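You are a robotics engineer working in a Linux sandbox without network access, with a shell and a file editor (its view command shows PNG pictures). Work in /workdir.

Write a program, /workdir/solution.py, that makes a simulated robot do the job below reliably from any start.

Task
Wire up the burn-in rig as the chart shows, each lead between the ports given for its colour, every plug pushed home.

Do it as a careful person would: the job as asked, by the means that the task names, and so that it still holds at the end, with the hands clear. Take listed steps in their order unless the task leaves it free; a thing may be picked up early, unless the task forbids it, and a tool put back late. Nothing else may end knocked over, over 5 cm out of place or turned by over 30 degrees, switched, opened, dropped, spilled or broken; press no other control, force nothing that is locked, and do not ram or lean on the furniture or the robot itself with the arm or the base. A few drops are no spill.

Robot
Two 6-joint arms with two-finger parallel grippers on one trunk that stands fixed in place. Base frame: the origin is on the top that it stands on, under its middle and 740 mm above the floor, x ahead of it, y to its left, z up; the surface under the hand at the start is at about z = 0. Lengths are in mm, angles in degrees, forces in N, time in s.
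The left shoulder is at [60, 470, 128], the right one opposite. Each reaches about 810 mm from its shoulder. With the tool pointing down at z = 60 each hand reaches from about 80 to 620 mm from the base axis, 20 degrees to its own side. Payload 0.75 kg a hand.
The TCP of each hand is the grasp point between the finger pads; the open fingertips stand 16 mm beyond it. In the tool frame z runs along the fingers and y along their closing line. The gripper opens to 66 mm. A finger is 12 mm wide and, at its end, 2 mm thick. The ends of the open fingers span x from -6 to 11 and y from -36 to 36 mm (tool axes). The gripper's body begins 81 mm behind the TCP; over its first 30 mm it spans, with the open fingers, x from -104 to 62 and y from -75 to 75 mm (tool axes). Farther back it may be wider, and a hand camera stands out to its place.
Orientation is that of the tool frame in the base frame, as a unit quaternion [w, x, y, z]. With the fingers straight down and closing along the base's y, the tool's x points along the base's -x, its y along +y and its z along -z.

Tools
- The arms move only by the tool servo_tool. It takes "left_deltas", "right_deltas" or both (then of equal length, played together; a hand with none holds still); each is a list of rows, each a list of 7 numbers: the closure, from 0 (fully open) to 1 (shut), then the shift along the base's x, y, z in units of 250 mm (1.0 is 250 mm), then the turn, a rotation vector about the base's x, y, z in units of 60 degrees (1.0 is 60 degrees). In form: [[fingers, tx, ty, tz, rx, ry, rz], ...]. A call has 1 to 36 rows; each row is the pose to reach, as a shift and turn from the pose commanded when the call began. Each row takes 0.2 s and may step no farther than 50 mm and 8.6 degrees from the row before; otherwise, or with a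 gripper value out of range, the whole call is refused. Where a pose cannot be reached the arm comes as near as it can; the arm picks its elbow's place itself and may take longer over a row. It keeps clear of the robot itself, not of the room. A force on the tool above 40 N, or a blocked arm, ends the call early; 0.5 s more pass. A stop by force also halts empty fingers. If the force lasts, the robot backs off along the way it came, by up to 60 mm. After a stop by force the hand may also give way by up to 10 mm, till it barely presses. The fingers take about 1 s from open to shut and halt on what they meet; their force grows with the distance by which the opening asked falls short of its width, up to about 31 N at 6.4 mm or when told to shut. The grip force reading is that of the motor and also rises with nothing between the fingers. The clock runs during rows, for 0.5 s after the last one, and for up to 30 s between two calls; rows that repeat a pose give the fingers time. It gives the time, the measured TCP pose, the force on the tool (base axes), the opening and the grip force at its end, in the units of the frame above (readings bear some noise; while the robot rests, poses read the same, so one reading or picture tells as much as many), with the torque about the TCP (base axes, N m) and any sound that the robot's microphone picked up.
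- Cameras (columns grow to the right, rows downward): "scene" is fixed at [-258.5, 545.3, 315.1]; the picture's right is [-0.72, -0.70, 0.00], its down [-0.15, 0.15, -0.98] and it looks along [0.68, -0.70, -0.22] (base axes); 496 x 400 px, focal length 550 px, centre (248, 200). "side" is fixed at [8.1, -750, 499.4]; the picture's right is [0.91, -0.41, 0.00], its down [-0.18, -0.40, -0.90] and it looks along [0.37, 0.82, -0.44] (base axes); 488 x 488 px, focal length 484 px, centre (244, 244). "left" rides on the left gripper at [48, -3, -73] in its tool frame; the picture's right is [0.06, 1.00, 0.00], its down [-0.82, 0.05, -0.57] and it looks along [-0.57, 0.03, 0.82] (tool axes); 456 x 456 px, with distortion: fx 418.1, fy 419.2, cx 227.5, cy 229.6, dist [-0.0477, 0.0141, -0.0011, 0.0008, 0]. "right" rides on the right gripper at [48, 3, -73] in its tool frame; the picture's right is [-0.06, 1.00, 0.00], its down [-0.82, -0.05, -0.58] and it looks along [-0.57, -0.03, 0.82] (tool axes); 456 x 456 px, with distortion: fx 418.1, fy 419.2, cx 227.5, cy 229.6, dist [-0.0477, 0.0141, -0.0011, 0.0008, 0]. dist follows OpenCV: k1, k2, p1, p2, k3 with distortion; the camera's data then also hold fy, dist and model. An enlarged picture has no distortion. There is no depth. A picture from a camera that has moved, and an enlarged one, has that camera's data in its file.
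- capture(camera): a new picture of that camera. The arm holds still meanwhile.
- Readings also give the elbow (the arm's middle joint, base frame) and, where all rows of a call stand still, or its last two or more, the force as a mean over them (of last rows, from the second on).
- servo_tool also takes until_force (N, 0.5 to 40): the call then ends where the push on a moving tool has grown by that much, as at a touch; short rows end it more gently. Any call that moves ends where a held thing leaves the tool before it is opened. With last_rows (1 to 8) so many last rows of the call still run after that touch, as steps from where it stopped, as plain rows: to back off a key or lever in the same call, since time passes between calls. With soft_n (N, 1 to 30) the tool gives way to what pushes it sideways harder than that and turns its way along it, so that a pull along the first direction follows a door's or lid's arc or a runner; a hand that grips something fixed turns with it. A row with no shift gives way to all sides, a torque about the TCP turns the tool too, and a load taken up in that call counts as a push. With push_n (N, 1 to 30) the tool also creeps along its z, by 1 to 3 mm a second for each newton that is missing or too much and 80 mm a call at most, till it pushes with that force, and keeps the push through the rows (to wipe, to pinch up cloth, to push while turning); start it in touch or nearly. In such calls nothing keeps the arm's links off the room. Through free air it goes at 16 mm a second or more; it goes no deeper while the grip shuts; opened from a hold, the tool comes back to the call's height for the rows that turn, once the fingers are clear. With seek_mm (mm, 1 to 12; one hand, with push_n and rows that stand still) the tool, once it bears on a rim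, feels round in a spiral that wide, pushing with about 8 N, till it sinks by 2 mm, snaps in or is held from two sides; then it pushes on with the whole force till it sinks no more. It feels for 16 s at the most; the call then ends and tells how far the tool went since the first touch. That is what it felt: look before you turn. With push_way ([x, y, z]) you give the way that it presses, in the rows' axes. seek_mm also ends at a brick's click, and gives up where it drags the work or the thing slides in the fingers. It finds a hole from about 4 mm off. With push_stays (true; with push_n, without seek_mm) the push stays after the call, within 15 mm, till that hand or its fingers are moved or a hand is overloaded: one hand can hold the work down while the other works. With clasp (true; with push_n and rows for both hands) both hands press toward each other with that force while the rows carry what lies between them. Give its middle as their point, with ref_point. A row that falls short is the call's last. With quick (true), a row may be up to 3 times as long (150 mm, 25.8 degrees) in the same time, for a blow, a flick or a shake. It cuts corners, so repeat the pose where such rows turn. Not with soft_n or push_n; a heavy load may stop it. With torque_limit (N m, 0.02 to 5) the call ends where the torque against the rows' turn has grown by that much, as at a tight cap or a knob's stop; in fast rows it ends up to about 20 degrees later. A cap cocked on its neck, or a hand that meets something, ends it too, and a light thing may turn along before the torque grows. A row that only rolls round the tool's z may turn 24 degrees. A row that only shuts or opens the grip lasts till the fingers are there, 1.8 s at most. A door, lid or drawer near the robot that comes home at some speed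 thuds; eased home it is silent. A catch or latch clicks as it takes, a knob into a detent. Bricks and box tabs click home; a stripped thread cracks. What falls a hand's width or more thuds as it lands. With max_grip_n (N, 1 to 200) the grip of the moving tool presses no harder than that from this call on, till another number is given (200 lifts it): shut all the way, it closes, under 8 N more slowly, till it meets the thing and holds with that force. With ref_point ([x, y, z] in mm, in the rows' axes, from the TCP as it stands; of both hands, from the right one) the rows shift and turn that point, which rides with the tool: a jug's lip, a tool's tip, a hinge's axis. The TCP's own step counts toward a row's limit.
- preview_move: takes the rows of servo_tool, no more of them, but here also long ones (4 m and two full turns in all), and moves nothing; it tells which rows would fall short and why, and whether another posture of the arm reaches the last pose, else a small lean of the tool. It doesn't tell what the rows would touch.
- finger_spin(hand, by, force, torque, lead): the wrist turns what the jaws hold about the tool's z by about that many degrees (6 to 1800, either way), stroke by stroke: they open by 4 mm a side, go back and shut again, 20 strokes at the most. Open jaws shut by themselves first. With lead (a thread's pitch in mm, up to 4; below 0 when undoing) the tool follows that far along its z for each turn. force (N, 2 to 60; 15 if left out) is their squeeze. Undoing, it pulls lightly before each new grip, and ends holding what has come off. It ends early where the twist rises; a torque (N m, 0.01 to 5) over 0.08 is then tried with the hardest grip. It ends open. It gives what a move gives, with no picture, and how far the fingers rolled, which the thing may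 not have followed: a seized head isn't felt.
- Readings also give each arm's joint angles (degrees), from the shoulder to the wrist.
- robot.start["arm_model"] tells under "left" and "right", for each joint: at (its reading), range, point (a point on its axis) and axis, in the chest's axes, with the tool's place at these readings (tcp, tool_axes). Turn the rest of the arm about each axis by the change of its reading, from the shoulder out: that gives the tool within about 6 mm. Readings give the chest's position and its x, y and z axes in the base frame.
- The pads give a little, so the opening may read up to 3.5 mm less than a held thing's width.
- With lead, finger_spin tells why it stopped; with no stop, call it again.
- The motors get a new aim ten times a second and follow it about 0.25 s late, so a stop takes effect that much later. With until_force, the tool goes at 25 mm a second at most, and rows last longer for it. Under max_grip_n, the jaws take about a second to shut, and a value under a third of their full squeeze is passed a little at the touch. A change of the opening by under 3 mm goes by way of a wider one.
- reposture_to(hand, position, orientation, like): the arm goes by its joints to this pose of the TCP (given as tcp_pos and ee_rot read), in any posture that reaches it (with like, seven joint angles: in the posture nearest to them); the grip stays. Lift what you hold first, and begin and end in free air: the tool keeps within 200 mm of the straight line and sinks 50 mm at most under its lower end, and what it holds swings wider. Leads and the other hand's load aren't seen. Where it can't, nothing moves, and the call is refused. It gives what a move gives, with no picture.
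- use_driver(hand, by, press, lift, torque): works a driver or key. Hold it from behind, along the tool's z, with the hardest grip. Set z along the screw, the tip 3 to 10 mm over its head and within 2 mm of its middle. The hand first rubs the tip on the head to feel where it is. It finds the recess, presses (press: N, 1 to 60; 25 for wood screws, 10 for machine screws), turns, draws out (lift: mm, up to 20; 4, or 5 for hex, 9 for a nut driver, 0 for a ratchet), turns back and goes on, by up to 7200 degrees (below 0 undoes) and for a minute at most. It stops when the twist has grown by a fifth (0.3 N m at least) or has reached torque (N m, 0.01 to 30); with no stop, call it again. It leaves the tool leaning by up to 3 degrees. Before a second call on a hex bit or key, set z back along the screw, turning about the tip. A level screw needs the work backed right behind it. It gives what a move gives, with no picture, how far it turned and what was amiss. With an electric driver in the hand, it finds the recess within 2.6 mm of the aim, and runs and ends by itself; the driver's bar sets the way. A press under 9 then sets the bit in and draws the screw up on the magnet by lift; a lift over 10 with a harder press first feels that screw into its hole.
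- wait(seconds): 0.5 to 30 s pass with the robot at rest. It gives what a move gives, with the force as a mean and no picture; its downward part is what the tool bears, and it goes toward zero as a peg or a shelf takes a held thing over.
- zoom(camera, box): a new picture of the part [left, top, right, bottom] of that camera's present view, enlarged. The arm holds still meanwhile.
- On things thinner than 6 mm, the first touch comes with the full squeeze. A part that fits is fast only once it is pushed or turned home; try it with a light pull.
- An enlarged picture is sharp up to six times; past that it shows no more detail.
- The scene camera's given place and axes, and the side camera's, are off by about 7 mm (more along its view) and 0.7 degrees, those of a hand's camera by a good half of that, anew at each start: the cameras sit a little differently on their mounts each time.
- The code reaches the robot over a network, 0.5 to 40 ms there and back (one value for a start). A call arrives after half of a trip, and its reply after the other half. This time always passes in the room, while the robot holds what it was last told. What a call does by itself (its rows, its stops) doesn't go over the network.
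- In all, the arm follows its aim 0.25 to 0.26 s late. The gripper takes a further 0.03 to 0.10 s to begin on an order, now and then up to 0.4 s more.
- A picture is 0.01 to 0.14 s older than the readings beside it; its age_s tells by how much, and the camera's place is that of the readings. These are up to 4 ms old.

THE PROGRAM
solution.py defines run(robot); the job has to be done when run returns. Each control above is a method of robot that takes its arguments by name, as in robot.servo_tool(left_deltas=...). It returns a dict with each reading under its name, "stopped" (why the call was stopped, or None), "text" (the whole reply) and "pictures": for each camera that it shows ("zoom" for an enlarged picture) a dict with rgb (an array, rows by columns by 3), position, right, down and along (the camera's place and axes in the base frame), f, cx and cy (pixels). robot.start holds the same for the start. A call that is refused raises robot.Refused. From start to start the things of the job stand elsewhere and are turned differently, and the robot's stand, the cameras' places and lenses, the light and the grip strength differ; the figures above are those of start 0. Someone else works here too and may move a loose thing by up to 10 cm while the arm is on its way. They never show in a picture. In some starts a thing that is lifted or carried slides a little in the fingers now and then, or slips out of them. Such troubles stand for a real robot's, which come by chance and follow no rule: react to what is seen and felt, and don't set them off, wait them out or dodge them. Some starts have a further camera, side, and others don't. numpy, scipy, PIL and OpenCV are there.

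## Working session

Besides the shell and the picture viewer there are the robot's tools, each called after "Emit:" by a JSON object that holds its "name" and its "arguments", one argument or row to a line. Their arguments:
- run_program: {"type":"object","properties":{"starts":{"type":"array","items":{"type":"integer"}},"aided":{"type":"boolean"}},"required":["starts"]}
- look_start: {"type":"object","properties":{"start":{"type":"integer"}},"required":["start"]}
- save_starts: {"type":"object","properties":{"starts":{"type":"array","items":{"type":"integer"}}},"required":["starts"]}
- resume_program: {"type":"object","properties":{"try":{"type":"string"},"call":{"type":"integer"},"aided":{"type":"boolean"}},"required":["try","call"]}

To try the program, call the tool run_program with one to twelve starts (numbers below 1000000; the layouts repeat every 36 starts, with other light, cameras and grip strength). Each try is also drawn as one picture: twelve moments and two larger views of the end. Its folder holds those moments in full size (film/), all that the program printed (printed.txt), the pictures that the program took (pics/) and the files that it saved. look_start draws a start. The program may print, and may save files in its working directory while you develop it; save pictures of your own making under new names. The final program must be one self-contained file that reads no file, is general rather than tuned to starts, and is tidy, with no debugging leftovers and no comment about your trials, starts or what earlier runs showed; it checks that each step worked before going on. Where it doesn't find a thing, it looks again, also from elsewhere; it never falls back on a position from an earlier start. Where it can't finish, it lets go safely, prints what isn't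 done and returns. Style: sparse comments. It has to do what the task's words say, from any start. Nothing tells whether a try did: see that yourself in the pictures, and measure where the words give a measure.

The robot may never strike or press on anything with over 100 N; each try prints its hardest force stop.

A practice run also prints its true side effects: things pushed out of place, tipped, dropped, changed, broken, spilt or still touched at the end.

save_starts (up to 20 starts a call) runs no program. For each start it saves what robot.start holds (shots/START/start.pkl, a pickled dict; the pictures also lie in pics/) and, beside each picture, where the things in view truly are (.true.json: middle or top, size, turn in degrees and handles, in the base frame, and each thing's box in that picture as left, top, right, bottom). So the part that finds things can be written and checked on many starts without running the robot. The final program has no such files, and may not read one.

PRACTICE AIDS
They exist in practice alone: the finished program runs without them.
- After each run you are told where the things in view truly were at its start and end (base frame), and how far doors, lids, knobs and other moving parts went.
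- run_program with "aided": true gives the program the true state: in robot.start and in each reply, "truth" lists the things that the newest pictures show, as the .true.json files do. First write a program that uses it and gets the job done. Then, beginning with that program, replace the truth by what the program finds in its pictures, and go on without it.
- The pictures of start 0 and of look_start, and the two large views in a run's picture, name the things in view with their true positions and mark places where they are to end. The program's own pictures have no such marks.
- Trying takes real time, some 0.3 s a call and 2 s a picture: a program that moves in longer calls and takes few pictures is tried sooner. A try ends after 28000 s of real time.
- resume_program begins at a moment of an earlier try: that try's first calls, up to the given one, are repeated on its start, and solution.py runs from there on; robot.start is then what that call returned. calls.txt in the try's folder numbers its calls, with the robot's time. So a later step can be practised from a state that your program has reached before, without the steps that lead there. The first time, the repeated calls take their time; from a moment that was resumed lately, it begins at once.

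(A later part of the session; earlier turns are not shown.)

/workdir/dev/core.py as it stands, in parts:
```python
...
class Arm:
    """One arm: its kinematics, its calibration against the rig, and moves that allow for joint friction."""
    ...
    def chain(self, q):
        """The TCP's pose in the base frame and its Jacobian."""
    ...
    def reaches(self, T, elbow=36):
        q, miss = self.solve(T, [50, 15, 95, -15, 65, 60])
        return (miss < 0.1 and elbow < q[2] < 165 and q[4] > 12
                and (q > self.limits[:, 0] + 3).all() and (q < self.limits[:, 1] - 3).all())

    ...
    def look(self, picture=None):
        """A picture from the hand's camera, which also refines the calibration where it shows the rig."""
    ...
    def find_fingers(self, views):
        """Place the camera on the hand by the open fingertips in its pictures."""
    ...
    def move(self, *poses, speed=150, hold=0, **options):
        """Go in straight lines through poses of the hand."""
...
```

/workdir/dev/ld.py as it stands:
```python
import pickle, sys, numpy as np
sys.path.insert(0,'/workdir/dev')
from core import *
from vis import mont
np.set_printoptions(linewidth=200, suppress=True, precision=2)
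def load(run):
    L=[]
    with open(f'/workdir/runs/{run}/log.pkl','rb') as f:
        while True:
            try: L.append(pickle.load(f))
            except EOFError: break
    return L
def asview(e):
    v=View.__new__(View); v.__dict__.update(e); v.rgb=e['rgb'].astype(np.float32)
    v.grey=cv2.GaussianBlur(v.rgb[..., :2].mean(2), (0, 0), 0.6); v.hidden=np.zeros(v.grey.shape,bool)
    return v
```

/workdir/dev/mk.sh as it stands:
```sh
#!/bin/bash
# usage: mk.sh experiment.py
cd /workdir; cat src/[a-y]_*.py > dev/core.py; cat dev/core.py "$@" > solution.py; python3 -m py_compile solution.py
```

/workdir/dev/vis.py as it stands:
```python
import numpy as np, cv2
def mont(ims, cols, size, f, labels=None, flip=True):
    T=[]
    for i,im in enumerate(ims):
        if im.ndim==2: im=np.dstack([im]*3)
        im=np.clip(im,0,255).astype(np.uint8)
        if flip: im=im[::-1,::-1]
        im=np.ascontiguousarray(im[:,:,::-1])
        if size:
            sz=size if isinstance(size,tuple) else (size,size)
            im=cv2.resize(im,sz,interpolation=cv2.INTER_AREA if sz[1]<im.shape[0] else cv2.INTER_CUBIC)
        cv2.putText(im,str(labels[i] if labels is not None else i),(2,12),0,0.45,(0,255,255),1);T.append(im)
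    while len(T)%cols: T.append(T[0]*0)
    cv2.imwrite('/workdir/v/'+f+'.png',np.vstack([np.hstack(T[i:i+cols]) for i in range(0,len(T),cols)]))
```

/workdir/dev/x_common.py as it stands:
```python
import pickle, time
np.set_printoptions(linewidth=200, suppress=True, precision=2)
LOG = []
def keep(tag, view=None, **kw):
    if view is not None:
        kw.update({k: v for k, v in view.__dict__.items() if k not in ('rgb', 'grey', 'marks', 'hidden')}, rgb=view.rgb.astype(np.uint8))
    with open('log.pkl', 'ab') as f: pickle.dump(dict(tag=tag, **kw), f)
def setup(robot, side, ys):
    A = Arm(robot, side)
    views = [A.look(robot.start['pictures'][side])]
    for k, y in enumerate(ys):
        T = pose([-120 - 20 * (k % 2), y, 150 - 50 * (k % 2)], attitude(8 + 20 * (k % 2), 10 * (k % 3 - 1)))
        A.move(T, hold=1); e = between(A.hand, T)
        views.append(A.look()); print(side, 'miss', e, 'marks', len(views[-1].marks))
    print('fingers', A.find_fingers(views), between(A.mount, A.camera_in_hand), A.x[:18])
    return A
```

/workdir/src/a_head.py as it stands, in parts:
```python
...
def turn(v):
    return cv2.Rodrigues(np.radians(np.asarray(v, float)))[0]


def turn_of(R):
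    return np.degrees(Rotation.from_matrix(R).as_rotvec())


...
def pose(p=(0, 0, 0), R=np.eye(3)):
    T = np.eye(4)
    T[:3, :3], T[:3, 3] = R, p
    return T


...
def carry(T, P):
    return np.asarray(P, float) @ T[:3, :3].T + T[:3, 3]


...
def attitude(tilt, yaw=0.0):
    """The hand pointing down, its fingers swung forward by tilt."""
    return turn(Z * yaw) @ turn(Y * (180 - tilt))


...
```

Emit:
{"name": "run_program", "arguments": {
  "starts": [0],
  "aided": true
}}

```text
start 0: the program ran to its end; ended at 66 s after 90 calls; force stops 0; side effects: none; picture: runs/008_start0/film.png
truly, at the start (base frame, mm): black lead middle [270.0, 74.0, 2.0]; black plug middle [379.0, 124.0, 6.0], turned -76.0 degrees; black plug middle [390.0, 79.0, 6.0], turned -76.0 degrees; red lead middle [244.0, -205.0, 2.0]; red plug middle [340.0, -131.0, 5.0], turned -64.0 degrees; red plug middle [361.0, -172.0, 5.0], turned -64.0 degrees; yellow lead middle [280.0, 270.0, 2.0]; yellow plug middle [389.0, 222.0, 5.0], turned -125.0 degrees; yellow plug middle [363.0, 184.0, 5.0], turned -125.0 degrees; blue lead middle [238.0, -278.0, 2.0]; blue plug middle [345.0, -222.0, 5.0], turned -74.0 degrees; blue plug middle [358.0, -266.0, 5.0], turned -74.0 degrees; green lead middle [276.0, -64.0, 2.0]; green plug middle [377.0, 5.0, 5.0], turned -67.0 degrees; green plug middle [395.0, -38.0, 5.0], turned -67.0 degrees; white lead middle [311.0, -340.0, 2.0]
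truly, at the end (base frame, mm): black lead middle [317.0, 149.0, 7.0]; black plug middle [461.0, 170.0, 24.0], turned -89.0 degrees; black plug middle [394.0, 78.0, 6.0], turned -97.0 degrees; red lead middle [244.0, -205.0, 2.0]; red plug middle [340.0, -131.0, 5.0], turned -64.0 degrees; red plug middle [361.0, -172.0, 5.0], turned -64.0 degrees; yellow lead middle [344.0, 129.0, 8.0]; yellow plug middle [459.0, 69.0, 24.0], turned -91.0 degrees; yellow plug middle [417.0, 106.0, 5.0], turned -84.0 degrees; blue lead middle [238.0, -278.0, 2.0]; blue plug middle [345.0, -222.0, 5.0], turned -74.0 degrees; blue plug middle [358.0, -266.0, 5.0], turned -74.0 degrees; green lead middle [276.0, -64.0, 2.0]; green plug middle [377.0, 5.0, 5.0], turned -67.0 degrees; green plug middle [395.0, -38.0, 5.0], turned -67.0 degrees; white lead middle [311.0, -340.0, 2.0]
 345.2, 378.0]
right_tcp_pos: [297.6, -192.2, 264.1]
right_ee_rot: [-0.004, -0.001, 1.0, -0.003]
right_ft_force: [-0.2, 0.7, -0.2]
right_mean force: [0.01, -0.23, -0.14]
right_ft_torque: [-0.03, 0.0, 0.02]
right_finger_gap: 66.0
right_grip_force: 0.1
right_joint angles: [49.4, 2.0, 0.0, 80.7, 0.1, 97.9, 49.3]
right_elbow: [104.8, -417.1, 425.9]
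left joints allow a turn about the tool's z of: [240.0, -110.0]
chest position: [-0.0, 0.0, 127.8]
chest axes: [[1.0, 0.0, 0.0001], [0.0, 1.0, 0.0001], [-0.0001, -0.0001, 1.0]]
[-2.38 -1.66 -1.26  0.47 -0.3  -0.32]
[-1.83 -1.7  -0.57  0.1  -0.03 -0.19]
[-0.27 -0.81 -0.09  0.11 -0.26 -0.05] [0.51 0.31 2.4 ]
grip 16.0 30.9 [ 0.04 -0.99  0.42  0.22 -0.29 -0.03] [ 0.13 -0.7   3.01]
G [-19.48   0.    13.56  -0.14 155.11  -0.46]
[-0.18  0.03  0.49  0.33  0.4  -0.32]
[ 0.01  1.02  0.45 -0.03 -0.21 -0.14]
[-0.6   0.31 -0.13  0.08 -0.09 -0.12]
-11.0 [-9.23 -1.38  0.5  -0.17 -0.64 -0.47] [-3.5   3.69  0.99] 16.0 None []
-9.0 [-9.2  -1.23  0.73 -0.15 -0.04 -0.13] [-3.34  3.41  0.95] 16.0 None []
-7.0 [-8.82 -1.15  0.73 -0.16  0.1  -0.13] [-4.91  4.61  1.92] 16.0 None []
-5.0 [-8.03 -1.06  0.74  0.07  0.11 -0.08] [-9.14  6.73  3.34] 16.0 None []
-3.0 [-6.16 -0.69  0.63 -0.26  0.33  0.31] [-11.45  10.02   5.2 ] 16.0 None []
-1.0 [-4.46 -0.09  0.92 -0.24  0.22  0.2 ] [-12.35   9.76   5.6 ] 16.0 None []
1.0 [-4.08 -0.11  0.94  0.18  0.34 -0.18] [-12.44   9.57   4.4 ] 16.0 None []
3.0 [-0.39 -0.74  0.63 -0.09  0.23 -0.01] [-12.8   10.77   5.24] 16.0 None []
5.0 [-0.39 -0.74  0.64  0.02  0.23  0.02] [-13.43   9.12   4.97] 16.0 None []
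7.0 [-0.23 -0.87  0.66  0.05  0.6   0.36] [-17.56  14.98   8.43] 16.0 None []
clock: 63.2
left_tcp_pos: [447.9, 63.4, 39.4]
left_ee_rot: [0.219, -0.014, 0.976, -0.005]
left_ft_force: [-18.0, 15.8, 8.6]
left_mean force: [-17.57, 15.0, 8.39]
left_ft_torque: [0.18, 0.02, 0.15]
left_finger_gap: 16.0
left_grip_force: 31.3
left_joint angles: [53.3, 36.9, 0.0, 75.1, -24.6, 54.6, 66.8]
left_elbow: [196.1, 287.9, 331.9]
right_tcp_pos: [297.6, -192.2, 264.1]
right_ee_rot: [-0.004, -0.001, 1.0, -0.003]
right_ft_force: [0.6, -0.3, -0.8]
right_mean force: [0.05, -0.06, 0.38]
right_ft_torque: [0.0, 0.01, 0.02]
right_finger_gap: 66.0
right_grip_force: 0.0
right_joint angles: [49.4, 1.9, 0.0, 80.7, 0.1, 97.9, 49.3]
right_elbow: [104.8, -417.1, 425.9]
left joints allow a turn about the tool's z of: [240.0, -110.0]
chest position: [-0.0, 0.0, 127.8]
chest axes: [[1.0, 0.0, 0.0001], [0.0, 1.0, 0.0], [-0.0001, 0.0, 1.0]]
```

```bash
cd /workdir && grep -v -E '^(left_|right_|chest|clock|left joints)' runs/008_start0/printed.txt | head -40; cat > /tmp/a.py <<'E'
import sys; sys.path.insert(0,'/workdir/dev')
from ld import *
L=load('008_start0')
print([e['tag'] for e in L])
S=[e for e in L if e['tag'] in ('down','shut','shutz','front','frontz','in-6','in8','in7','in-7','off')]
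mont([e['rgb'] for e in S],4,360,'z1',[e['tag'] for e in S])
E
python3 /tmp/a.py
```

```text
left miss [ 0.76 -2.47  1.02 -0.11 -0.12  0.07] marks 10
left miss [ 1.34 -0.53  0.46  0.08  0.19  0.5 ] marks 11
left miss [ 1.39 -0.42  5.29 -0.63 -0.26 -0.02] marks 11
left miss [-0.89  1.4  -4.18  0.52 -0.14 -0.18] marks 11
fingers True [ 1.01  1.15  0.14  0.05 -0.17  0.2 ] [-464.57   86.18   -1.07   -0.19    0.     -0.04    0.25    1.03    0.12    0.11   -0.13    0.06    0.04   -0.08   -0.15    0.84    1.18   -1.98]
[-0.22 -0.65  0.2   0.06  0.48 -0.08]
[ 0.19 -0.23  0.32 -0.47  0.08  0.37]
[ 0.72  0.05  0.1  -0.21  0.13  0.18] [ 0.3  -0.89  2.  ]
grip 10.8 31.2 [ 0.58 -0.16  1.   -0.14  0.26  0.32] [-0.12 -1.32  3.13]
G [-18.41  -0.    12.48   0.45 154.71   0.  ]
[ 0.29 -0.94  0.74  0.31 -0.08 -0.13]
[-0.62  0.03 -0.8  -0.34 -0.22 -0.26]
[ 0.9  -0.31  0.83  0.16  0.03  0.07]
-12.0 [-12.26  -0.35  -0.32   0.1    0.21  -0.26] [-2.77  2.74 -0.16] 10.8 None []
-10.0 [-9.86 -0.47  0.38 -0.04  0.1  -0.17] [-2.5   2.36  0.44] 10.8 None []
-8.0 [-7.89  0.1   0.49 -0.02  0.22  0.19] [-3.92  3.73  0.62] 10.8 None []
-6.0 [-6.09  0.08  0.38 -0.22  0.22  0.02] [-6.78  4.95  2.31] 10.8 None []
-4.0 [-5.09 -0.01  0.29 -0.02  0.11  0.19] [-7.38  5.09  2.92] 10.8 None []
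-2.0 [-4.32  0.45  0.38 -0.17  0.34  0.27] [-9.19  6.39  4.14] 10.8 None []
0.0 [-3.33  0.22  0.18 -0.29  0.48  0.24] [-11.17   6.94   4.82] 10.8 None []
2.0 [ 0.55  0.19  0.39 -0.02  0.35  0.06] [-10.55   7.03   5.27] 10.8 None []
4.0 [ 0.55 -0.01  0.4  -0.09  0.35  0.4 ] [-15.35   8.94   6.69] 10.8 None []
6.0 [ 0.63 -0.02  0.3   0.04  0.5   0.31] [-17.83  10.92   7.99] 10.8 None []
8.0 [ 0.81 -0.15 -0.09  0.14  0.73  0.33] [-22.43  13.34  10.02] 10.8 None []
[-2.38 -1.66 -1.26  0.47 -0.3  -0.32]
[-1.83 -1.7  -0.57  0.1  -0.03 -0.19]
[-0.27 -0.81 -0.09  0.11 -0.26 -0.05] [0.51 0.31 2.4 ]
grip 16.0 30.9 [ 0.04 -0.99  0.42  0.22 -0.29 -0.03] [ 0.13 -0.7   3.01]
G [-19.48   0.    13.56  -0.14 155.11  -0.46]
[-0.18  0.03  0.49  0.33  0.4  -0.32]
[ 0.01  1.02  0.45 -0.03 -0.21 -0.14]
[-0.6   0.31 -0.13  0.08 -0.09 -0.12]
-11.0 [-9.23 -1.38  0.5  -0.17 -0.64 -0.47] [-3.5   3.69  0.99] 16.0 None []
-9.0 [-9.2  -1.23  0.73 -0.15 -0.04 -0.13] [-3.34  3.41  0.95] 16.0 None []
-7.0 [-8.82 -1.15  0.73 -0.16  0.1  -0.13] [-4.91  4.61  1.92] 16.0 None []
-5.0 [-8.03 -1.06  0.74  0.07  0.11 -0.08] [-9.14  6.73  3.34] 16.0 None []
-3.0 [-6.16 -0.69  0.63 -0.26  0.33  0.31] [-11.45  10.02   5.2 ] 16.0 None []
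-1.0 [-4.46 -0.09  0.92 -0.24  0.22  0.2 ] [-12.35   9.76   5.6 ] 16.0 None []
1.0 [-4.08 -0.11  0.94  0.18  0.34 -0.18] [-12.44   9.57   4.4 ] 16.0 None []
3.0 [-0.39 -0.74  0.63 -0.09  0.23 -0.01] [-12.8   10.77   5.24] 16.0 None []
['above', 'down', 'shut', 'shutz', 'front', 'frontz', 'in-12', 'in-10', 'in-8', 'in-6', 'in-4', 'in-2', 'in0', 'in2', 'in4', 'in6', 'in8', 'open', 'off', 'above', 'down', 'shut', 'shutz', 'front', 'frontz', 'in-11', 'in-9', 'in-7', 'in-5', 'in-3', 'in-1', 'in1', 'in3', 'in5', 'in7', 'open', 'off']
```

View /workdir/v/z1.png

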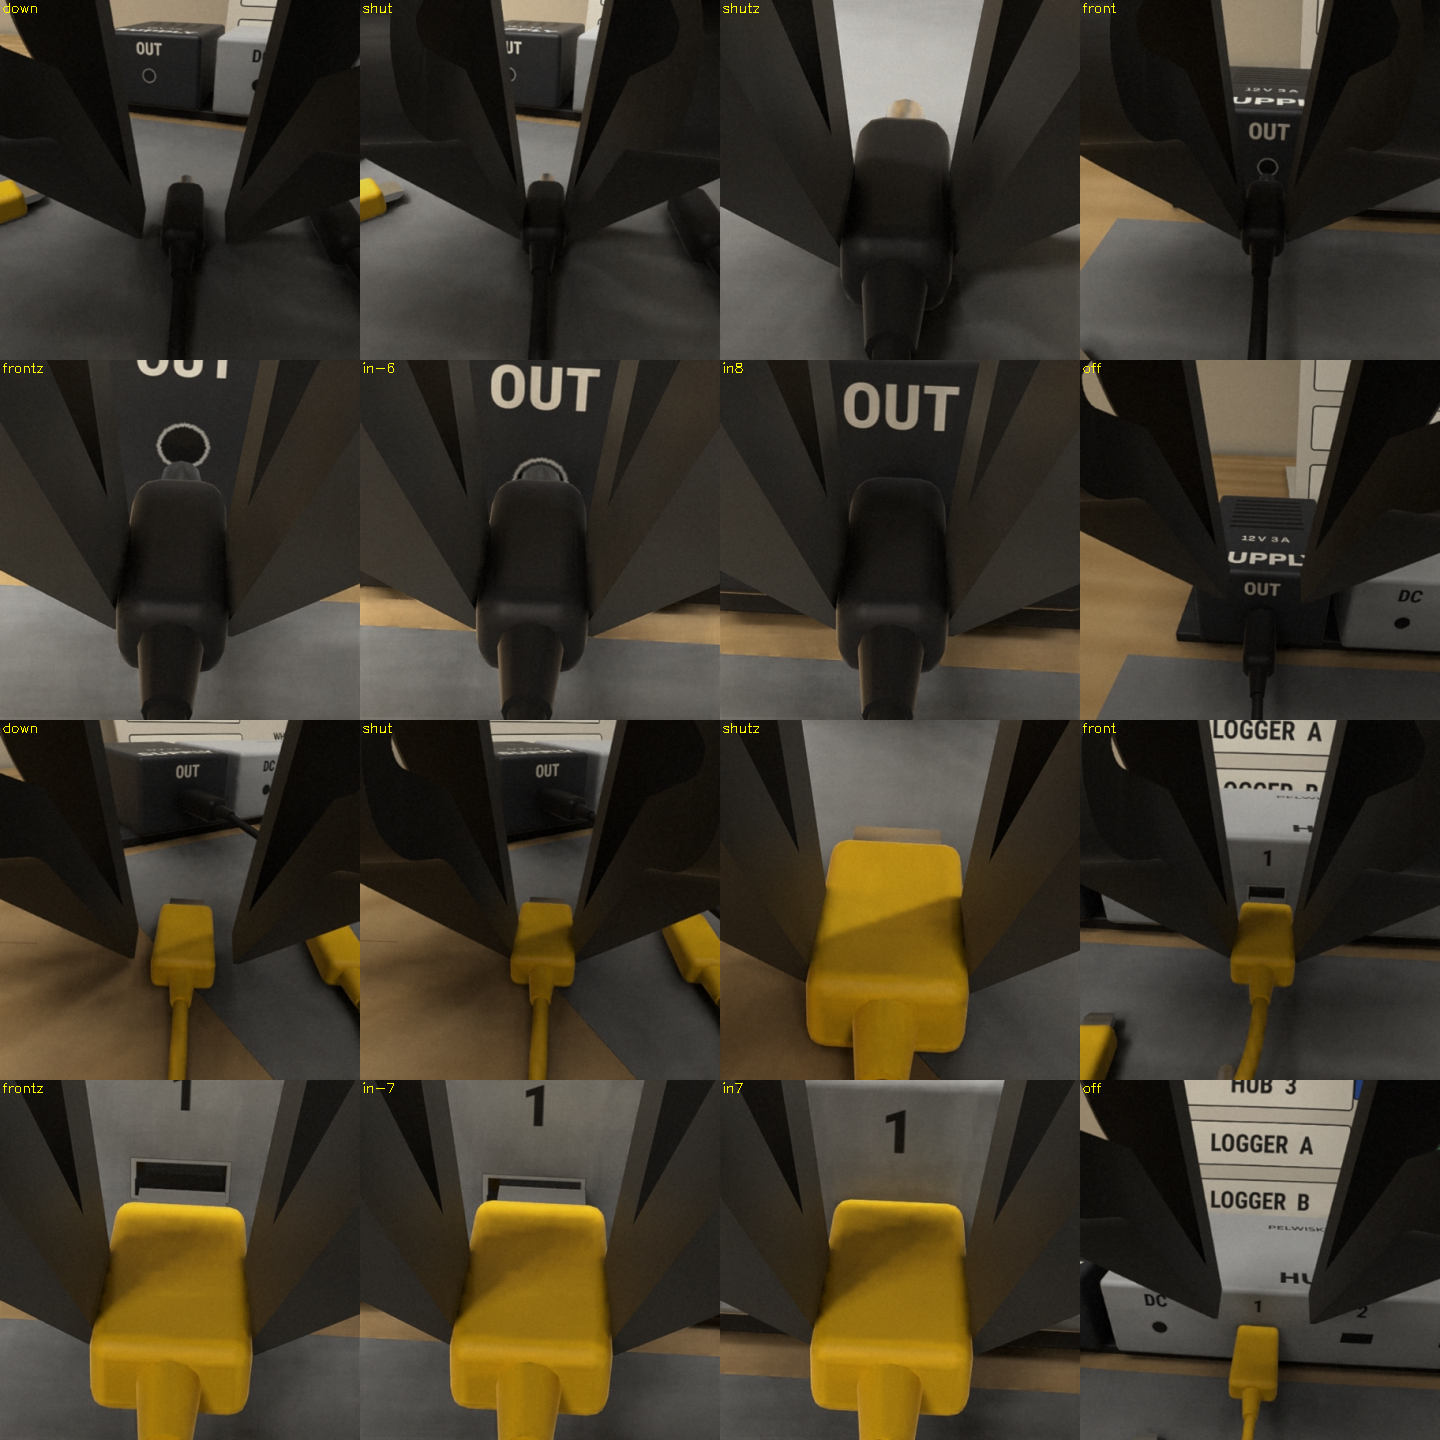

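```bash
cd /workdir && cat > /tmp/a.py <<'E'
import sys; sys.path.insert(0,'/workdir/dev')
from ld import *
L=load('007_start0')
S=[e for e in L if e['tag'] in ('dc','bc')]
mont([e['rgb'] for e in S],6,228,'z1',[e['tag'] for e in S])
class Rb: start=pickle.load(open('/workdir/shots/0/start.pkl','rb'))
A=Arm(Rb,'left')
print(A.points, A.axes, A.limits, A.tool, A.home)
def vantage(A,target,dist,lean,yaw,off=8):
    R=attitude(lean-35+off,yaw)
    eye=np.array(target)-dist*attitude(lean,yaw)[:,2]
    return pose(eye-R@A.camera_in_hand[:3,3],R)
for tgt in ((400,0,5),(350,-70,5),(450,100,5),(300,300,5),(200,0,5)):
  for dist in (150,280):
    print(tgt,dist,' | '.join(''.join('X' if A.reaches(vantage(A,tgt,dist,lean,yaw)) else '.' for yaw in range(-120,121,20)) for lean in (0,10,20,30,40)))
E
python3 /tmp/a.py
```

```text
[[ 59.81 470.02  79.8 ]
 [ 59.81 470.02 127.8 ]
 [153.06 350.46 393.5 ]
 [275.12 193.81 417.5 ]
 [336.15 115.53 429.4 ]
 [335.15 116.73 324.7 ]] [[ 0.    0.   -1.  ]
 [ 0.79  0.61  0.  ]
 [ 0.79  0.61  0.  ]
 [-0.61  0.78 -0.12]
 [ 0.79  0.61 -0.  ]
 [ 0.01 -0.01  1.  ]] [[-175.  175.]
 [-104.   70.]
 [   2.  178.]
 [-175.  175.]
 [-105.  126.]
 [-175.  175.]] [[ -1.    -0.    -0.01 334.35]
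 [ -0.     1.     0.01 117.83]
 [  0.01   0.01  -1.   229.7 ]
 [  0.     0.     0.     1.  ]] [52.09 18.49 64.63  0.03 97.73 52.06]
(400, 0, 5) 150 ........XXXXX | ........XXXX. | .........XXX. | XXXXXXXX..... | XXXXXXXX.....
(400, 0, 5) 280 ..........XX. | ............. | ............. | .XXXXXX...... | XXXXXXX......
(350, -70, 5) 150 .........XXX. | ..........XX. | ............. | ............. | XXXXXXX......
(350, -70, 5) 280 ..........XX. | ............. | ............. | ..XXX........ | .XXXXX.......
(450, 100, 5) 150 X.......XXXXX | XX.....XXXXXX | XXXXXXXXXXXXX | XXXXXXXXXXXXX | XXXXXXXXXX...
(450, 100, 5) 280 .........XXXX | .........XXXX | .XXXXXXX..... | XXXXXXXXX.... | XXXXXXXXX....
(300, 300, 5) 150 XXXXXXXXXXXXX | XXXXXXXXXXXXX | XXXXXXXXXXXXX | XXXXXXXXXXXXX | XXXXXXXXXXXXX
(300, 300, 5) 280 XXXXXXXXXXXXX | XXXXXXXXXXXXX | XXXXXXXXXXXXX | XXXXXXXXXXXXX | XXXXXXXXXXXXX
(200, 0, 5) 150 X...XXXXXXXX. | XXXXXXXXXXXX. | XXXXXXXXXXX.. | XXXXXXXXXXX.. | XXXXXXXXXXX..
(200, 0, 5) 280 ......XXXXXX. | XXXXXXXXXXX.. | XXXXXXXXXXX.. | XXXXXXXXX.... | XXXXXXXX.....
```

View /workdir/v/z1.png

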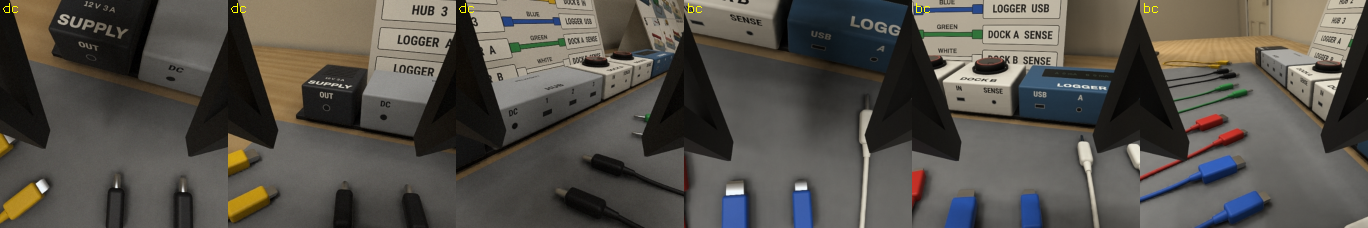

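```bash
cd /workdir && cat > dev/x3.py <<'E'
def vantage(A, target, dist, lean, yaw, off=8):
    R = attitude(lean - 35 + off, yaw)
    eye = np.array(target) - dist * attitude(lean, yaw)[:, 2]
    return pose(eye - R @ A.camera_in_hand[:3, 3], R)
_send = Arm.send
def send(self, aims, **o):
    q0 = self.q
    _send(self, aims, **o)
    keep('send', side=self.side, aims=np.array(aims), q0=q0, q=self.q, stopped=self.reply['stopped'], text=self.reply['text'][:200], clock=self.reply['clock'])
Arm.send = send
def run(robot):
    arms = [Arm(robot, s) for s in ('left', 'right')]
    keep('start', start={k: v for k, v in robot.start.items() if k != 'pictures'})
    first = [A.look(robot.start['pictures'][A.side]) for A in arms]
    base = lambda A: pose(A.x[:3], turn(A.x[3:6]))
    park = lambda A: A.move(base(A) @ pose([260, 380 * A.sign, 220], attitude(0)))
    park(arms[1])
    for A, v0 in zip(arms, first):
        views = [v0]; plugs = {}
        for y, lean, yaw in ((330, 20, 0), (200, 30, 20), (80, 35, 0), (-30, 40, -25), (150, 55, -10)):
            t = carry(base(A), [0, y * A.sign, 5]); t[0] = -110
            T = vantage(A, t, 280 if lean < 50 else 200, lean, yaw * A.sign)
            if not A.reaches(T): print('no reach', y); continue
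            A.move(T, hold=1)
            r = robot.capture(camera=A.side)
            views.append(A.look(r['pictures'][A.side])); keep('survey', views[-1], side=A.side, truth=r['truth'], base=base(A))
            for t in r['truth']:
                if 'plug' in t['name'] and t['middle'][1] * A.sign > -60: plugs[tuple(np.rint(np.array(t['middle'])/8))] = t['middle']
        print(A.find_fingers(views))
        for p in sorted(plugs.values(), key=lambda p: p[1] * A.sign)[::2]:
            for lean, yaw in ((35, -90), (55, -40), (35, 10), (15, -40)):
                T = vantage(A, carry(base(A), p) - 15 * X, 170, lean, yaw * A.sign)
                if not A.reaches(T): print('no reach', p, lean, yaw); continue
                try: A.move(T, hold=1)
                except Trouble: print('path', p, lean, yaw); continue
                keep('near', A.look(), side=A.side, p=p, base=base(A))
        park(A)
E
dev/mk.sh dev/x_common.py dev/x3.py; python3 -c "
import json;print(json.load(open('/workdir/shots/2/pics/000_left.true.json')))" | cut -c1-600
```

```text
{'time_s': 0.0, 'things': [{'name': 'black lead', 'centre': [203.0, 78.0, 3.0], 'corners': [[126.0, 74.0, 3.0], [296.0, 41.0, 6.0], [291.0, 81.0, 6.0], [132.0, 106.0, 5.0]], 'top_z': 6.0}, {'name': 'black plug', 'centre': [316.0, 75.0, 6.0], 'size': [12.0, 11.0, 38.0], 'yaw': -105.0, 'tilt': 90, 'foot_top_z': [0.0, 11.0], 'box': [194, -3, 204, 5]}, {'name': 'black plug', 'centre': [321.0, 36.0, 6.0], 'size': [12.0, 11.0, 38.0], 'yaw': -102.0, 'tilt': 90, 'foot_top_z': [0.0, 11.0], 'box': [129, -3, 149, 20]}, {'name': 'red lead', 'centre': [190.0, -97.0, 3.0], 'corners': [[110.0, -96.0, 2.0], [
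```

```bash
cd /workdir && sed -i "s/t\['middle'\]/t['centre']/g; s/for t in r\['truth'\]:/for t in (r['truth']['things'] if isinstance(r['truth'], dict) else r['truth']):/" dev/x3.py && dev/mk.sh dev/x_common.py dev/x3.py
```

```text
(no output)
```

Emit:
{"name": "run_program", "arguments": {
  "starts": [2,8,11,16,19,30],
  "aided": true
}}

```text
start 2: the program ran to its end; ended at 95 s after 69 calls; force stops 0; side effects: none; picture: runs/009_start2/film.png
truly, at the start (base frame, mm): black lead middle [203.0, 78.0, 3.0]; black plug middle [316.0, 75.0, 6.0], turned -105.0 degrees; black plug middle [321.0, 36.0, 6.0], turned -102.0 degrees; red lead middle [190.0, -97.0, 3.0]; red plug middle [311.0, -93.0, 5.0], turned -99.0 degrees; red plug middle [305.0, -138.0, 5.0], turned -99.0 degrees; yellow lead middle [233.0, 133.0, 3.0]; yellow plug middle [353.0, 179.0, 5.0], turned -74.0 degrees; yellow plug middle [338.0, 139.0, 5.0], turned -70.0 degrees; blue lead middle [237.0, -169.0, 2.0]; blue plug middle [357.0, -176.0, 5.0], turned -104.0 degrees; blue plug middle [347.0, -220.0, 5.0], turned -104.0 degrees; green lead middle [258.0, -80.0, 2.0]; green plug middle [379.0, -63.0, 5.0], turned -93.0 degrees; green plug middle [376.0, -109.0, 5.0], turned -93.0 degrees; white lead middle [242.0, -330.0, 2.0]
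truly, at the end (base frame, mm): black lead middle [203.0, 78.0, 3.0]; black plug middle [316.0, 75.0, 6.0], turned -105.0 degrees; black plug middle [321.0, 36.0, 6.0], turned -102.0 degrees; red lead middle [190.0, -97.0, 3.0]; red plug middle [311.0, -93.0, 5.0], turned -99.0 degrees; red plug middle [305.0, -138.0, 5.0], turned -99.0 degrees; yellow lead middle [233.0, 133.0, 3.0]; yellow plug middle [353.0, 179.0, 5.0], turned -74.0 degrees; yellow plug middle [338.0, 139.0, 5.0], turned -70.0 degrees; blue lead middle [237.0, -169.0, 2.0]; blue plug middle [357.0, -176.0, 5.0], turned -104.0 degrees; blue plug middle [347.0, -220.0, 5.0], turned -104.0 degrees; green lead middle [258.0, -80.0, 2.0]; green plug middle [379.0, -63.0, 5.0], turned -93.0 degrees; green plug middle [376.0, -109.0, 5.0], turned -93.0 degrees; white lead middle [242.0, -330.0, 2.0]
True
True
no reach [321.0, 36.0, 6.0] 15 -40

start 8: the program ran to its end; ended at 97 s after 71 calls; force stops 0; side effects: none; picture: runs/009_start8/film.png
truly, at the start (base frame, mm): black lead middle [304.0, 40.0, 2.0]; black plug middle [420.0, 72.0, 6.0], turned -84.0 degrees; black plug middle [423.0, 27.0, 6.0], turned -86.0 degrees; red lead middle [238.0, -130.0, 3.0]; red plug middle [354.0, -102.0, 5.0], turned -85.0 degrees; red plug middle [359.0, -148.0, 5.0], turned -87.0 degrees; yellow lead middle [266.0, 87.0, 3.0]; yellow plug middle [351.0, 155.0, 5.0], turned -64.0 degrees; yellow plug middle [382.0, 135.0, 5.0], turned -64.0 degrees; blue lead middle [177.0, -165.0, 3.0]; blue plug middle [293.0, -191.0, 5.0], turned -116.0 degrees; blue plug middle [278.0, -236.0, 5.0], turned -117.0 degrees; green lead middle [291.0, -91.0, 7.0]; green plug middle [405.0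, -56.0, 5.0], turned -81.0 degrees; green plug middle [412.0, -102.0, 5.0], turned -81.0 degrees; white lead middle [228.0, -251.0, 2.0]
truly, at the end (base frame, mm): black lead middle [304.0, 40.0, 2.0]; black plug middle [420.0, 72.0, 6.0], turned -84.0 degrees; black plug middle [423.0, 27.0, 6.0], turned -86.0 degrees; red lead middle [238.0, -130.0, 3.0]; red plug middle [354.0, -102.0, 5.0], turned -85.0 degrees; red plug middle [359.0, -148.0, 5.0], turned -87.0 degrees; yellow lead middle [266.0, 87.0, 3.0]; yellow plug middle [351.0, 155.0, 5.0], turned -64.0 degrees; yellow plug middle [382.0, 135.0, 5.0], turned -64.0 degrees; blue lead middle [177.0, -165.0, 3.0]; blue plug middle [293.0, -191.0, 5.0], turned -116.0 degrees; blue plug middle [278.0, -236.0, 5.0], turned -117.0 degrees; green lead middle [291.0, -91.0, 7.0]; green plug middle [405.0, -56.0, 5.0], turned -81.0 degrees; green plug middle [412.0, -102.0, 5.0], turned -81.0 degrees; white lead middle [228.0, -251.0, 2.0]
True
no reach [405.0, -56.0, 5.0] 35 10
no reach [405.0, -56.0, 5.0] 15 -40
True
no reach [423.0, 27.0, 6.0] 35 10
no reach [423.0, 27.0, 6.0] 15 -40

start 11: the program ran to its end; ended at 90 s after 65 calls; force stops 0; side effects: none; picture: runs/009_start11/film.png
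truly, at the start (base frame, mm): black lead middle [313.0, 45.0, 2.0]; black plug middle [429.0, 78.0, 6.0], turned -85.0 degrees; black plug middle [433.0, 32.0, 6.0], turned -85.0 degrees; red lead middle [237.0, -101.0, 3.0]; red plug middle [346.0, -144.0, 5.0], turned -119.0 degrees; red plug middle [334.0, -175.0, 5.0], turned -120.0 degrees; yellow lead middle [257.0, 239.0, 2.0]; yellow plug middle [373.0, 217.0, 5.0], turned -112.0 degrees; yellow plug middle [356.0, 174.0, 5.0], turned -112.0 degrees; blue lead middle [282.0, -221.0, 2.0]; blue plug middle [395.0, -180.0, 5.0], turned -81.0 degrees; blue plug middle [403.0, -225.0, 5.0], turned -81.0 degrees; green lead middle [312.0, -68.0, 2.0]; green plug middle [418.0, -9.0, 5.0], turned -72.0 degrees; green plug middle [433.0, -53.0, 5.0], turned -73.0 degrees; white lead middle [301.0, -337.0, 2.0]
truly, at the end (base frame, mm): black lead middle [313.0, 45.0, 2.0]; black plug middle [429.0, 78.0, 6.0], turned -85.0 degrees; black plug middle [433.0, 32.0, 6.0], turned -85.0 degrees; red lead middle [237.0, -101.0, 3.0]; red plug middle [346.0, -144.0, 5.0], turned -119.0 degrees; red plug middle [334.0, -175.0, 5.0], turned -120.0 degrees; yellow lead middle [257.0, 239.0, 2.0]; yellow plug middle [373.0, 217.0, 5.0], turned -112.0 degrees; yellow plug middle [356.0, 174.0, 5.0], turned -112.0 degrees; blue lead middle [282.0, -221.0, 2.0]; blue plug middle [395.0, -180.0, 5.0], turned -81.0 degrees; blue plug middle [403.0, -225.0, 5.0], turned -81.0 degrees; green lead middle [312.0, -68.0, 2.0]; green plug middle [418.0, -9.0, 5.0], turned -72.0 degrees; green plug middle [433.0, -53.0, 5.0], turned -73.0 degrees; white lead middle [301.0, -337.0, 2.0]
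True
no reach [433.0, -53.0, 5.0] 35 -90
no reach [433.0, -53.0, 5.0] 35 10
no reach [433.0, -53.0, 5.0] 15 -40
no reach [433.0, 32.0, 6.0] 15 -40
True
no reach [433.0, 32.0, 6.0] 35 10
no reach [433.0, 32.0, 6.0] 15 -40
no reach [433.0, -53.0, 5.0] 15 -40

start 16: the program ran to its end; ended at 91 s after 67 calls; force stops 0; side effects: none; picture: runs/009_start16/film.png
truly, at the start (base frame, mm): black lead middle [360.0, 115.0, 2.0]; black plug middle [429.0, 207.0, 6.0], turned -88.0 degrees; black plug middle [431.0, 161.0, 6.0], turned -88.0 degrees; red lead middle [229.0, -165.0, 2.0]; red plug middle [344.0, -128.0, 5.0], turned -83.0 degrees; red plug middle [351.0, -174.0, 5.0], turned -83.0 degrees; yellow lead middle [232.0, 173.0, 2.0]; yellow plug middle [351.0, 168.0, 5.0], turned -104.0 degrees; yellow plug middle [341.0, 123.0, 5.0], turned -104.0 degrees; blue lead middle [239.0, -263.0, 2.0]; blue plug middle [355.0, -230.0, 5.0], turned -85.0 degrees; blue plug middle [359.0, -276.0, 5.0], turned -85.0 degrees; green lead middle [329.0, 27.0, 3.0]; green plug middle [418.0, 84.0, 5.0], turned -122.0 degrees; green plug middle [394.0, 45.0, 5.0], turned -122.0 degrees; white lead middle [291.0, -301.0, 3.0]
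truly, at the end (base frame, mm): black lead middle [360.0, 115.0, 2.0]; black plug middle [429.0, 207.0, 6.0], turned -88.0 degrees; black plug middle [431.0, 161.0, 6.0], turned -88.0 degrees; red lead middle [229.0, -165.0, 2.0]; red plug middle [344.0, -128.0, 5.0], turned -83.0 degrees; red plug middle [351.0, -174.0, 5.0], turned -83.0 degrees; yellow lead middle [232.0, 173.0, 2.0]; yellow plug middle [351.0, 168.0, 5.0], turned -104.0 degrees; yellow plug middle [341.0, 123.0, 5.0], turned -104.0 degrees; blue lead middle [239.0, -263.0, 2.0]; blue plug middle [355.0, -230.0, 5.0], turned -85.0 degrees; blue plug middle [359.0, -276.0, 5.0], turned -85.0 degrees; green lead middle [329.0, 27.0, 3.0]; green plug middle [418.0, 84.0, 5.0], turned -122.0 degrees; green plug middle [394.0, 45.0, 5.0], turned -122.0 degrees; white lead middle [291.0, -301.0, 3.0]
True
True
no reach [394.0, 45.0, 5.0] 35 10
no reach [394.0, 45.0, 5.0] 15 -40

start 19: the program ran to its end; ended at 87 s after 63 calls; force stops 0; side effects: none; picture: runs/009_start19/film.png
truly, at the start (base frame, mm): black lead middle [291.0, 211.0, 2.0]; black plug middle [409.0, 241.0, 6.0], turned -88.0 degrees; black plug middle [407.0, 195.0, 6.0], turned -84.0 degrees; red lead middle [257.0, -40.0, 2.0]; red plug middle [376.0, -62.0, 5.0], turned -110.0 degrees; red plug middle [360.0, -103.0, 5.0], turned -119.0 degrees; yellow lead middle [236.0, 215.0, 3.0]; yellow plug middle [348.0, 254.0, 5.0], turned -84.0 degrees; yellow plug middle [354.0, 209.0, 5.0], turned -85.0 degrees; blue lead middle [297.0, -61.0, 4.0]; blue plug middle [421.0, -116.0, 5.0], turned -117.0 degrees; blue plug middle [362.0, -145.0, 5.0], turned -118.0 degrees; green lead middle [289.0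, 128.0, 2.0]; green plug middle [411.0, 127.0, 5.0], turned -101.0 degrees; green plug middle [402.0, 82.0, 5.0], turned -101.0 degrees; white lead middle [278.0, -213.0, 2.0]
truly, at the end (base frame, mm): black lead middle [291.0, 211.0, 2.0]; black plug middle [409.0, 241.0, 6.0], turned -88.0 degrees; black plug middle [407.0, 195.0, 6.0], turned -84.0 degrees; red lead middle [257.0, -40.0, 2.0]; red plug middle [376.0, -62.0, 5.0], turned -110.0 degrees; red plug middle [360.0, -103.0, 5.0], turned -119.0 degrees; yellow lead middle [236.0, 215.0, 3.0]; yellow plug middle [348.0, 254.0, 5.0], turned -84.0 degrees; yellow plug middle [354.0, 209.0, 5.0], turned -85.0 degrees; blue lead middle [297.0, -61.0, 4.0]; blue plug middle [421.0, -116.0, 5.0], turned -117.0 degrees; blue plug middle [362.0, -145.0, 5.0], turned -118.0 degrees; green lead middle [289.0, 128.0, 2.0]; green plug middle [411.0, 127.0, 5.0], turned -101.0 degrees; green plug middle [402.0, 82.0, 5.0], turned -101.0 degrees; white lead middle [278.0, -213.0, 2.0]
True
True

start 30: the program ran to its end; ended at 94 s after 69 calls; force stops 0; side effects: none; picture: runs/009_start30/film.png
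truly, at the start (base frame, mm): black lead middle [248.0, 103.0, 3.0]; black plug middle [366.0, 125.0, 6.0], turned -90.0 degrees; black plug middle [366.0, 76.0, 6.0], turned -91.0 degrees; red lead middle [261.0, -54.0, 2.0]; red plug middle [381.0, -45.0, 5.0], turned -97.0 degrees; red plug middle [376.0, -91.0, 5.0], turned -97.0 degrees; yellow lead middle [249.0, 155.0, 3.0]; yellow plug middle [353.0, 217.0, 5.0], turned -70.0 degrees; yellow plug middle [359.0, 183.0, 5.0], turned -59.0 degrees; blue lead middle [280.0, -144.0, 2.0]; blue plug middle [398.0, -167.0, 5.0], turned -112.0 degrees; blue plug middle [381.0, -210.0, 5.0], turned -112.0 degrees; green lead middle [308.0, 121.0, 3.0]; green plug middle [418.0, 162.0, 5.0], turned -83.0 degrees; green plug middle [434.0, 121.0, 5.0], turned -83.0 degrees; white lead middle [264.0, -212.0, 2.0]
truly, at the end (base frame, mm): black lead middle [248.0, 103.0, 3.0]; black plug middle [366.0, 125.0, 6.0], turned -90.0 degrees; black plug middle [366.0, 76.0, 6.0], turned -91.0 degrees; red lead middle [261.0, -54.0, 2.0]; red plug middle [381.0, -45.0, 5.0], turned -97.0 degrees; red plug middle [376.0, -91.0, 5.0], turned -97.0 degrees; yellow lead middle [249.0, 155.0, 3.0]; yellow plug middle [353.0, 217.0, 5.0], turned -70.0 degrees; yellow plug middle [359.0, 183.0, 5.0], turned -59.0 degrees; blue lead middle [280.0, -144.0, 2.0]; blue plug middle [398.0, -167.0, 5.0], turned -112.0 degrees; blue plug middle [381.0, -210.0, 5.0], turned -112.0 degrees; green lead middle [308.0, 121.0, 3.0]; green plug middle [418.0, 162.0, 5.0], turned -83.0 degrees; green plug middle [434.0, 121.0, 5.0], turned -83.0 degrees; white lead middle [264.0, -212.0, 2.0]
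True
no reach [381.0, -45.0, 5.0] 15 -40
True
```

```bash
cd /workdir && cat > dev/l1.py <<'E'
import sys; sys.path.insert(0,'/workdir/dev')
from ld import *
def feats(A,q):
    T, axes, points = np.eye(4), [], []
    for axis, point, angle in zip(A.axes, A.points, q - A.home):
        axes.append(T[:3, :3] @ axis); points.append(carry(T, point))
        R = turn(axis * angle); T = T @ pose(point - R @ point, R)
    T = T @ A.tool
    axes=np.array(axes);points=np.array(points)
    lev=lambda p: np.cross(axes,p-points)[:,2]/100
    return lev(points[2]),lev(points[4]),lev(carry(T,[0,0,-100])),np.cross(axes,T[:3,0])[:,2]
for s in (2,8,11,16,19,30):
    L=load(f'009_start{s}')
    st=pickle.load(open(f'/workdir/shots/{s}/start.pkl','rb'))
    class Rb: start=st
    for side in ('left','right'):
        A=Arm(Rb,side)
        S=[e for e in L if e['tag']=='send' and e['side']==side]
        rows=[];ys=[]
        for e in S:
            a=e['aims'];way=np.tanh((a[-2]-a[-3])/.1) if len(a)>2 else np.sign(a[-1]-e['q0'])
            T,J=A.chain(a[-1]);Ji=np.linalg.inv(J)
            C=np.c_[Ji[:,:3],Ji[:,3:]@T[:3,:3]]
            f=feats(A,e['q'])
            G=np.zeros((6,5));G[1,0]=f[1][1];G[2,1]=f[2][2];G[3,2]=f[2][3];G[4,3]=f[2][4];G[5,4]=f[3][5]
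            rows.append(np.c_[C,np.diag(way),G,np.eye(6)]);ys.append(a[-1]-e['q'])
        M=np.vstack(rows);y=np.concatenate(ys)
        for name,idx in (('fb',np.r_[6:12,17:23]),('cf',np.r_[0:12]),('cfg',np.r_[0:17])):
            x=np.linalg.lstsq(M[:,idx],y,rcond=None)[0];r=(y-M[:,idx]@x).reshape(-1,6)
            print(s,side,name,r.std(0),x if name!='fb' else '')
        print('    start rot', turn_of(attitude(0).T@A.reported[:3,:3]))
E
python3 dev/l1.py
```

```text
2 left fb [0.53 0.39 0.55 1.34 0.67 1.47] 
2 left cf [0.2  0.3  0.28 0.32 0.35 0.41] [-0.03 -0.58 -7.54 -1.14  0.49  0.02  0.05  0.63  0.54  0.16  0.19  0.24]
2 left cfg [0.13 0.24 0.25 0.23 0.27 0.28] [  0.9   -1.68 -10.91  -1.28   0.79   0.07   0.13   0.97   0.4    0.19   0.09   0.26   0.32   0.07   0.49   0.98   3.67]
    start rot [-0.57  0.34  0.  ]
2 right fb [0.35 0.42 0.49 1.02 0.56 1.11] 
2 right cf [0.15 0.32 0.3  0.26 0.25 0.23] [ 0.65  0.49 -3.24  0.77  0.31 -0.    0.13  0.6   0.46  0.17  0.33  0.25]
2 right cfg [0.12 0.24 0.22 0.17 0.22 0.17] [ 1.23  0.92 -6.26  0.78  0.55 -0.03  0.14  0.82  0.41  0.16  0.28  0.28  0.25  0.13  0.21 -0.21 -0.45]
    start rot [ 0.57  0.23 -0.  ]
8 left fb [0.33 0.5  0.58 1.3  0.68 1.42] 
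8 left cf [0.17 0.3  0.25 0.42 0.26 0.43] [-0.18 -1.77 -3.9  -1.02  0.25  0.06  0.22  0.7   0.55  0.14  0.24  0.32]
8 left cfg [0.13 0.17 0.19 0.28 0.23 0.29] [ 0.8  -2.26 -8.13 -1.11  0.53 -0.07  0.24  1.    0.43  0.16  0.18  0.39  0.29  0.12 -0.38  0.06  5.19]
    start rot [-0.57  0.34  0.11]
8 right fb [0.35 0.64 0.55 1.05 0.72 1.21] 
8 right cf [0.13 0.41 0.22 0.24 0.24 0.26] [ 0.34 -0.16 -4.72  0.86  0.39 -0.03  0.08  0.73  0.52  0.14  0.14  0.19]
8 right cfg [0.09 0.21 0.15 0.17 0.16 0.23] [ 0.83 -0.22 -7.76  0.94  0.68  0.14  0.09  0.92  0.48  0.12  0.09  0.27  0.25  0.15  0.73  0.24 -1.73]
    start rot [ 0.57  0.46 -0.11]
11 left fb [0.38 0.54 0.72 1.23 0.94 1.31] 
11 left cf [0.19 0.32 0.29 0.24 0.26 0.26] [ 0.52 -1.57 -6.19 -1.01  0.44  0.    0.11  0.58  0.58  0.11  0.22  0.24]
11 left cfg [0.16 0.23 0.16 0.14 0.15 0.2 ] [  1.17  -1.77 -10.34  -1.07   0.89  -0.06   0.12   0.89   0.47   0.07   0.19   0.24   0.27   0.13   1.83   0.07  -2.27]
    start rot [-0.69  0.46  0.  ]
11 right fb [0.39 0.64 0.62 1.45 0.77 1.62] 
11 right cf [0.2  0.44 0.33 0.32 0.27 0.36] [-0.3   1.04 -4.07  0.93  0.38 -0.17  0.17  0.53  0.48  0.2   0.29  0.28]
11 right cfg [0.17 0.39 0.2  0.2  0.2  0.26] [ 1.35  1.75 -7.94  1.01  0.62 -0.13  0.21  0.89  0.38  0.19  0.31  0.31  0.35  0.06 -0.17 -0.27  0.78]
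    start rot [ 0.46  0.34 -0.11]
16 left fb [0.4  0.52 0.58 1.46 0.8  1.56] 
16 left cf [0.17 0.28 0.28 0.36 0.24 0.34] [ 0.76 -1.23 -5.59 -1.12  0.27 -0.09  0.11  0.72  0.53  0.14  0.34  0.22]
16 left cfg [0.11 0.2  0.24 0.29 0.17 0.32] [ 1.02 -1.28 -9.02 -1.16  0.61 -0.06  0.11  0.96  0.47  0.16  0.3   0.26  0.22  0.14  0.66  0.1  -1.31]
    start rot [-0.57  0.34  0.  ]
16 right fb [0.41 0.49 0.41 1.19 0.66 1.43] 
16 right cf [0.21 0.38 0.36 0.23 0.29 0.36] [-0.15 -0.06 -4.33  0.83  0.48 -0.15  0.15  0.71  0.57  0.21  0.3   0.25]
16 right cfg [0.18 0.23 0.34 0.17 0.2  0.27] [ 0.84  0.31 -7.62  0.91  0.78 -0.15  0.19  0.93  0.5   0.19  0.21  0.28  0.31  0.11  0.81  0.47  5.56]
    start rot [ 0.46  0.46 -0.23]
19 left fb [0.37 0.38 0.44 1.11 0.72 1.27] 
19 left cf [0.2  0.25 0.33 0.18 0.33 0.25] [ 0.76 -0.14 -2.94 -0.87  0.39 -0.04  0.17  0.79  0.65  0.18  0.21  0.26]
19 left cfg [0.16 0.2  0.29 0.13 0.2  0.19] [ 2.22 -0.99 -6.41 -0.94  0.63  0.02  0.2   1.05  0.53  0.18  0.03  0.29  0.29  0.04  0.5   0.79  3.47]
    start rot [-0.57  0.46  0.  ]
19 right fb [0.33 0.55 0.64 1.24 0.84 1.37] 
19 right cf [0.21 0.36 0.42 0.33 0.34 0.43] [-0.22 -0.66 -5.57  1.11  0.43  0.1   0.18  0.76  0.71  0.2   0.24  0.26]
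19 right cfg [0.18 0.23 0.33 0.2  0.26 0.36] [ -0.12  -0.32 -10.07   1.13   0.88  -0.04   0.2    1.07   0.58   0.21   0.25   0.27   0.27   0.17   1.01   0.41  -1.39]
    start rot [ 0.69  0.34 -0.11]
30 left fb [0.31 0.53 0.4  1.16 0.61 1.27] 
30 left cf [0.14 0.42 0.32 0.29 0.31 0.29] [-0.88  0.04 -3.79 -0.67  0.53 -0.02  0.17  0.79  0.54  0.27  0.3   0.32]
30 left cfg [0.12 0.24 0.25 0.21 0.22 0.24] [-0.5   0.03 -7.89 -0.73  0.95 -0.05  0.18  1.03  0.5   0.22  0.22  0.41  0.26  0.19  2.22  0.49  0.94]
    start rot [-0.34  0.34  0.  ]
30 right fb [0.34 0.43 0.55 1.17 0.65 1.28] 
30 right cf [0.21 0.27 0.28 0.31 0.31 0.38] [-0.14 -0.32 -4.83  0.98  0.53  0.06  0.13  0.64  0.59  0.13  0.24  0.29]
30 right cfg [0.18 0.19 0.21 0.2  0.21 0.26] [ 0.05 -0.21 -9.08  1.05  1.01 -0.    0.15  0.96  0.47  0.13  0.16  0.33  0.27  0.16  1.61  0.86 -2.67]
    start rot [ 0.46  0.34 -0.  ]
```

```bash
cd /workdir && cat > /tmp/a.py <<'E'
import sys; sys.path.insert(0,'/workdir/dev')
from ld import *
ims=[];lab=[]
for s in (2,8,11,16,19,30):
    L=load(f'009_start{s}')
    S=[e for e in L if e['tag']=='survey']
    for k in (1,2,3,7,6):
        ims.append(S[k]['rgb']);lab.append(f'{s}:{k}')
mont(ims,5,270,'z1',lab)
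E
python3 /tmp/a.py
```

```text
(no output)
```

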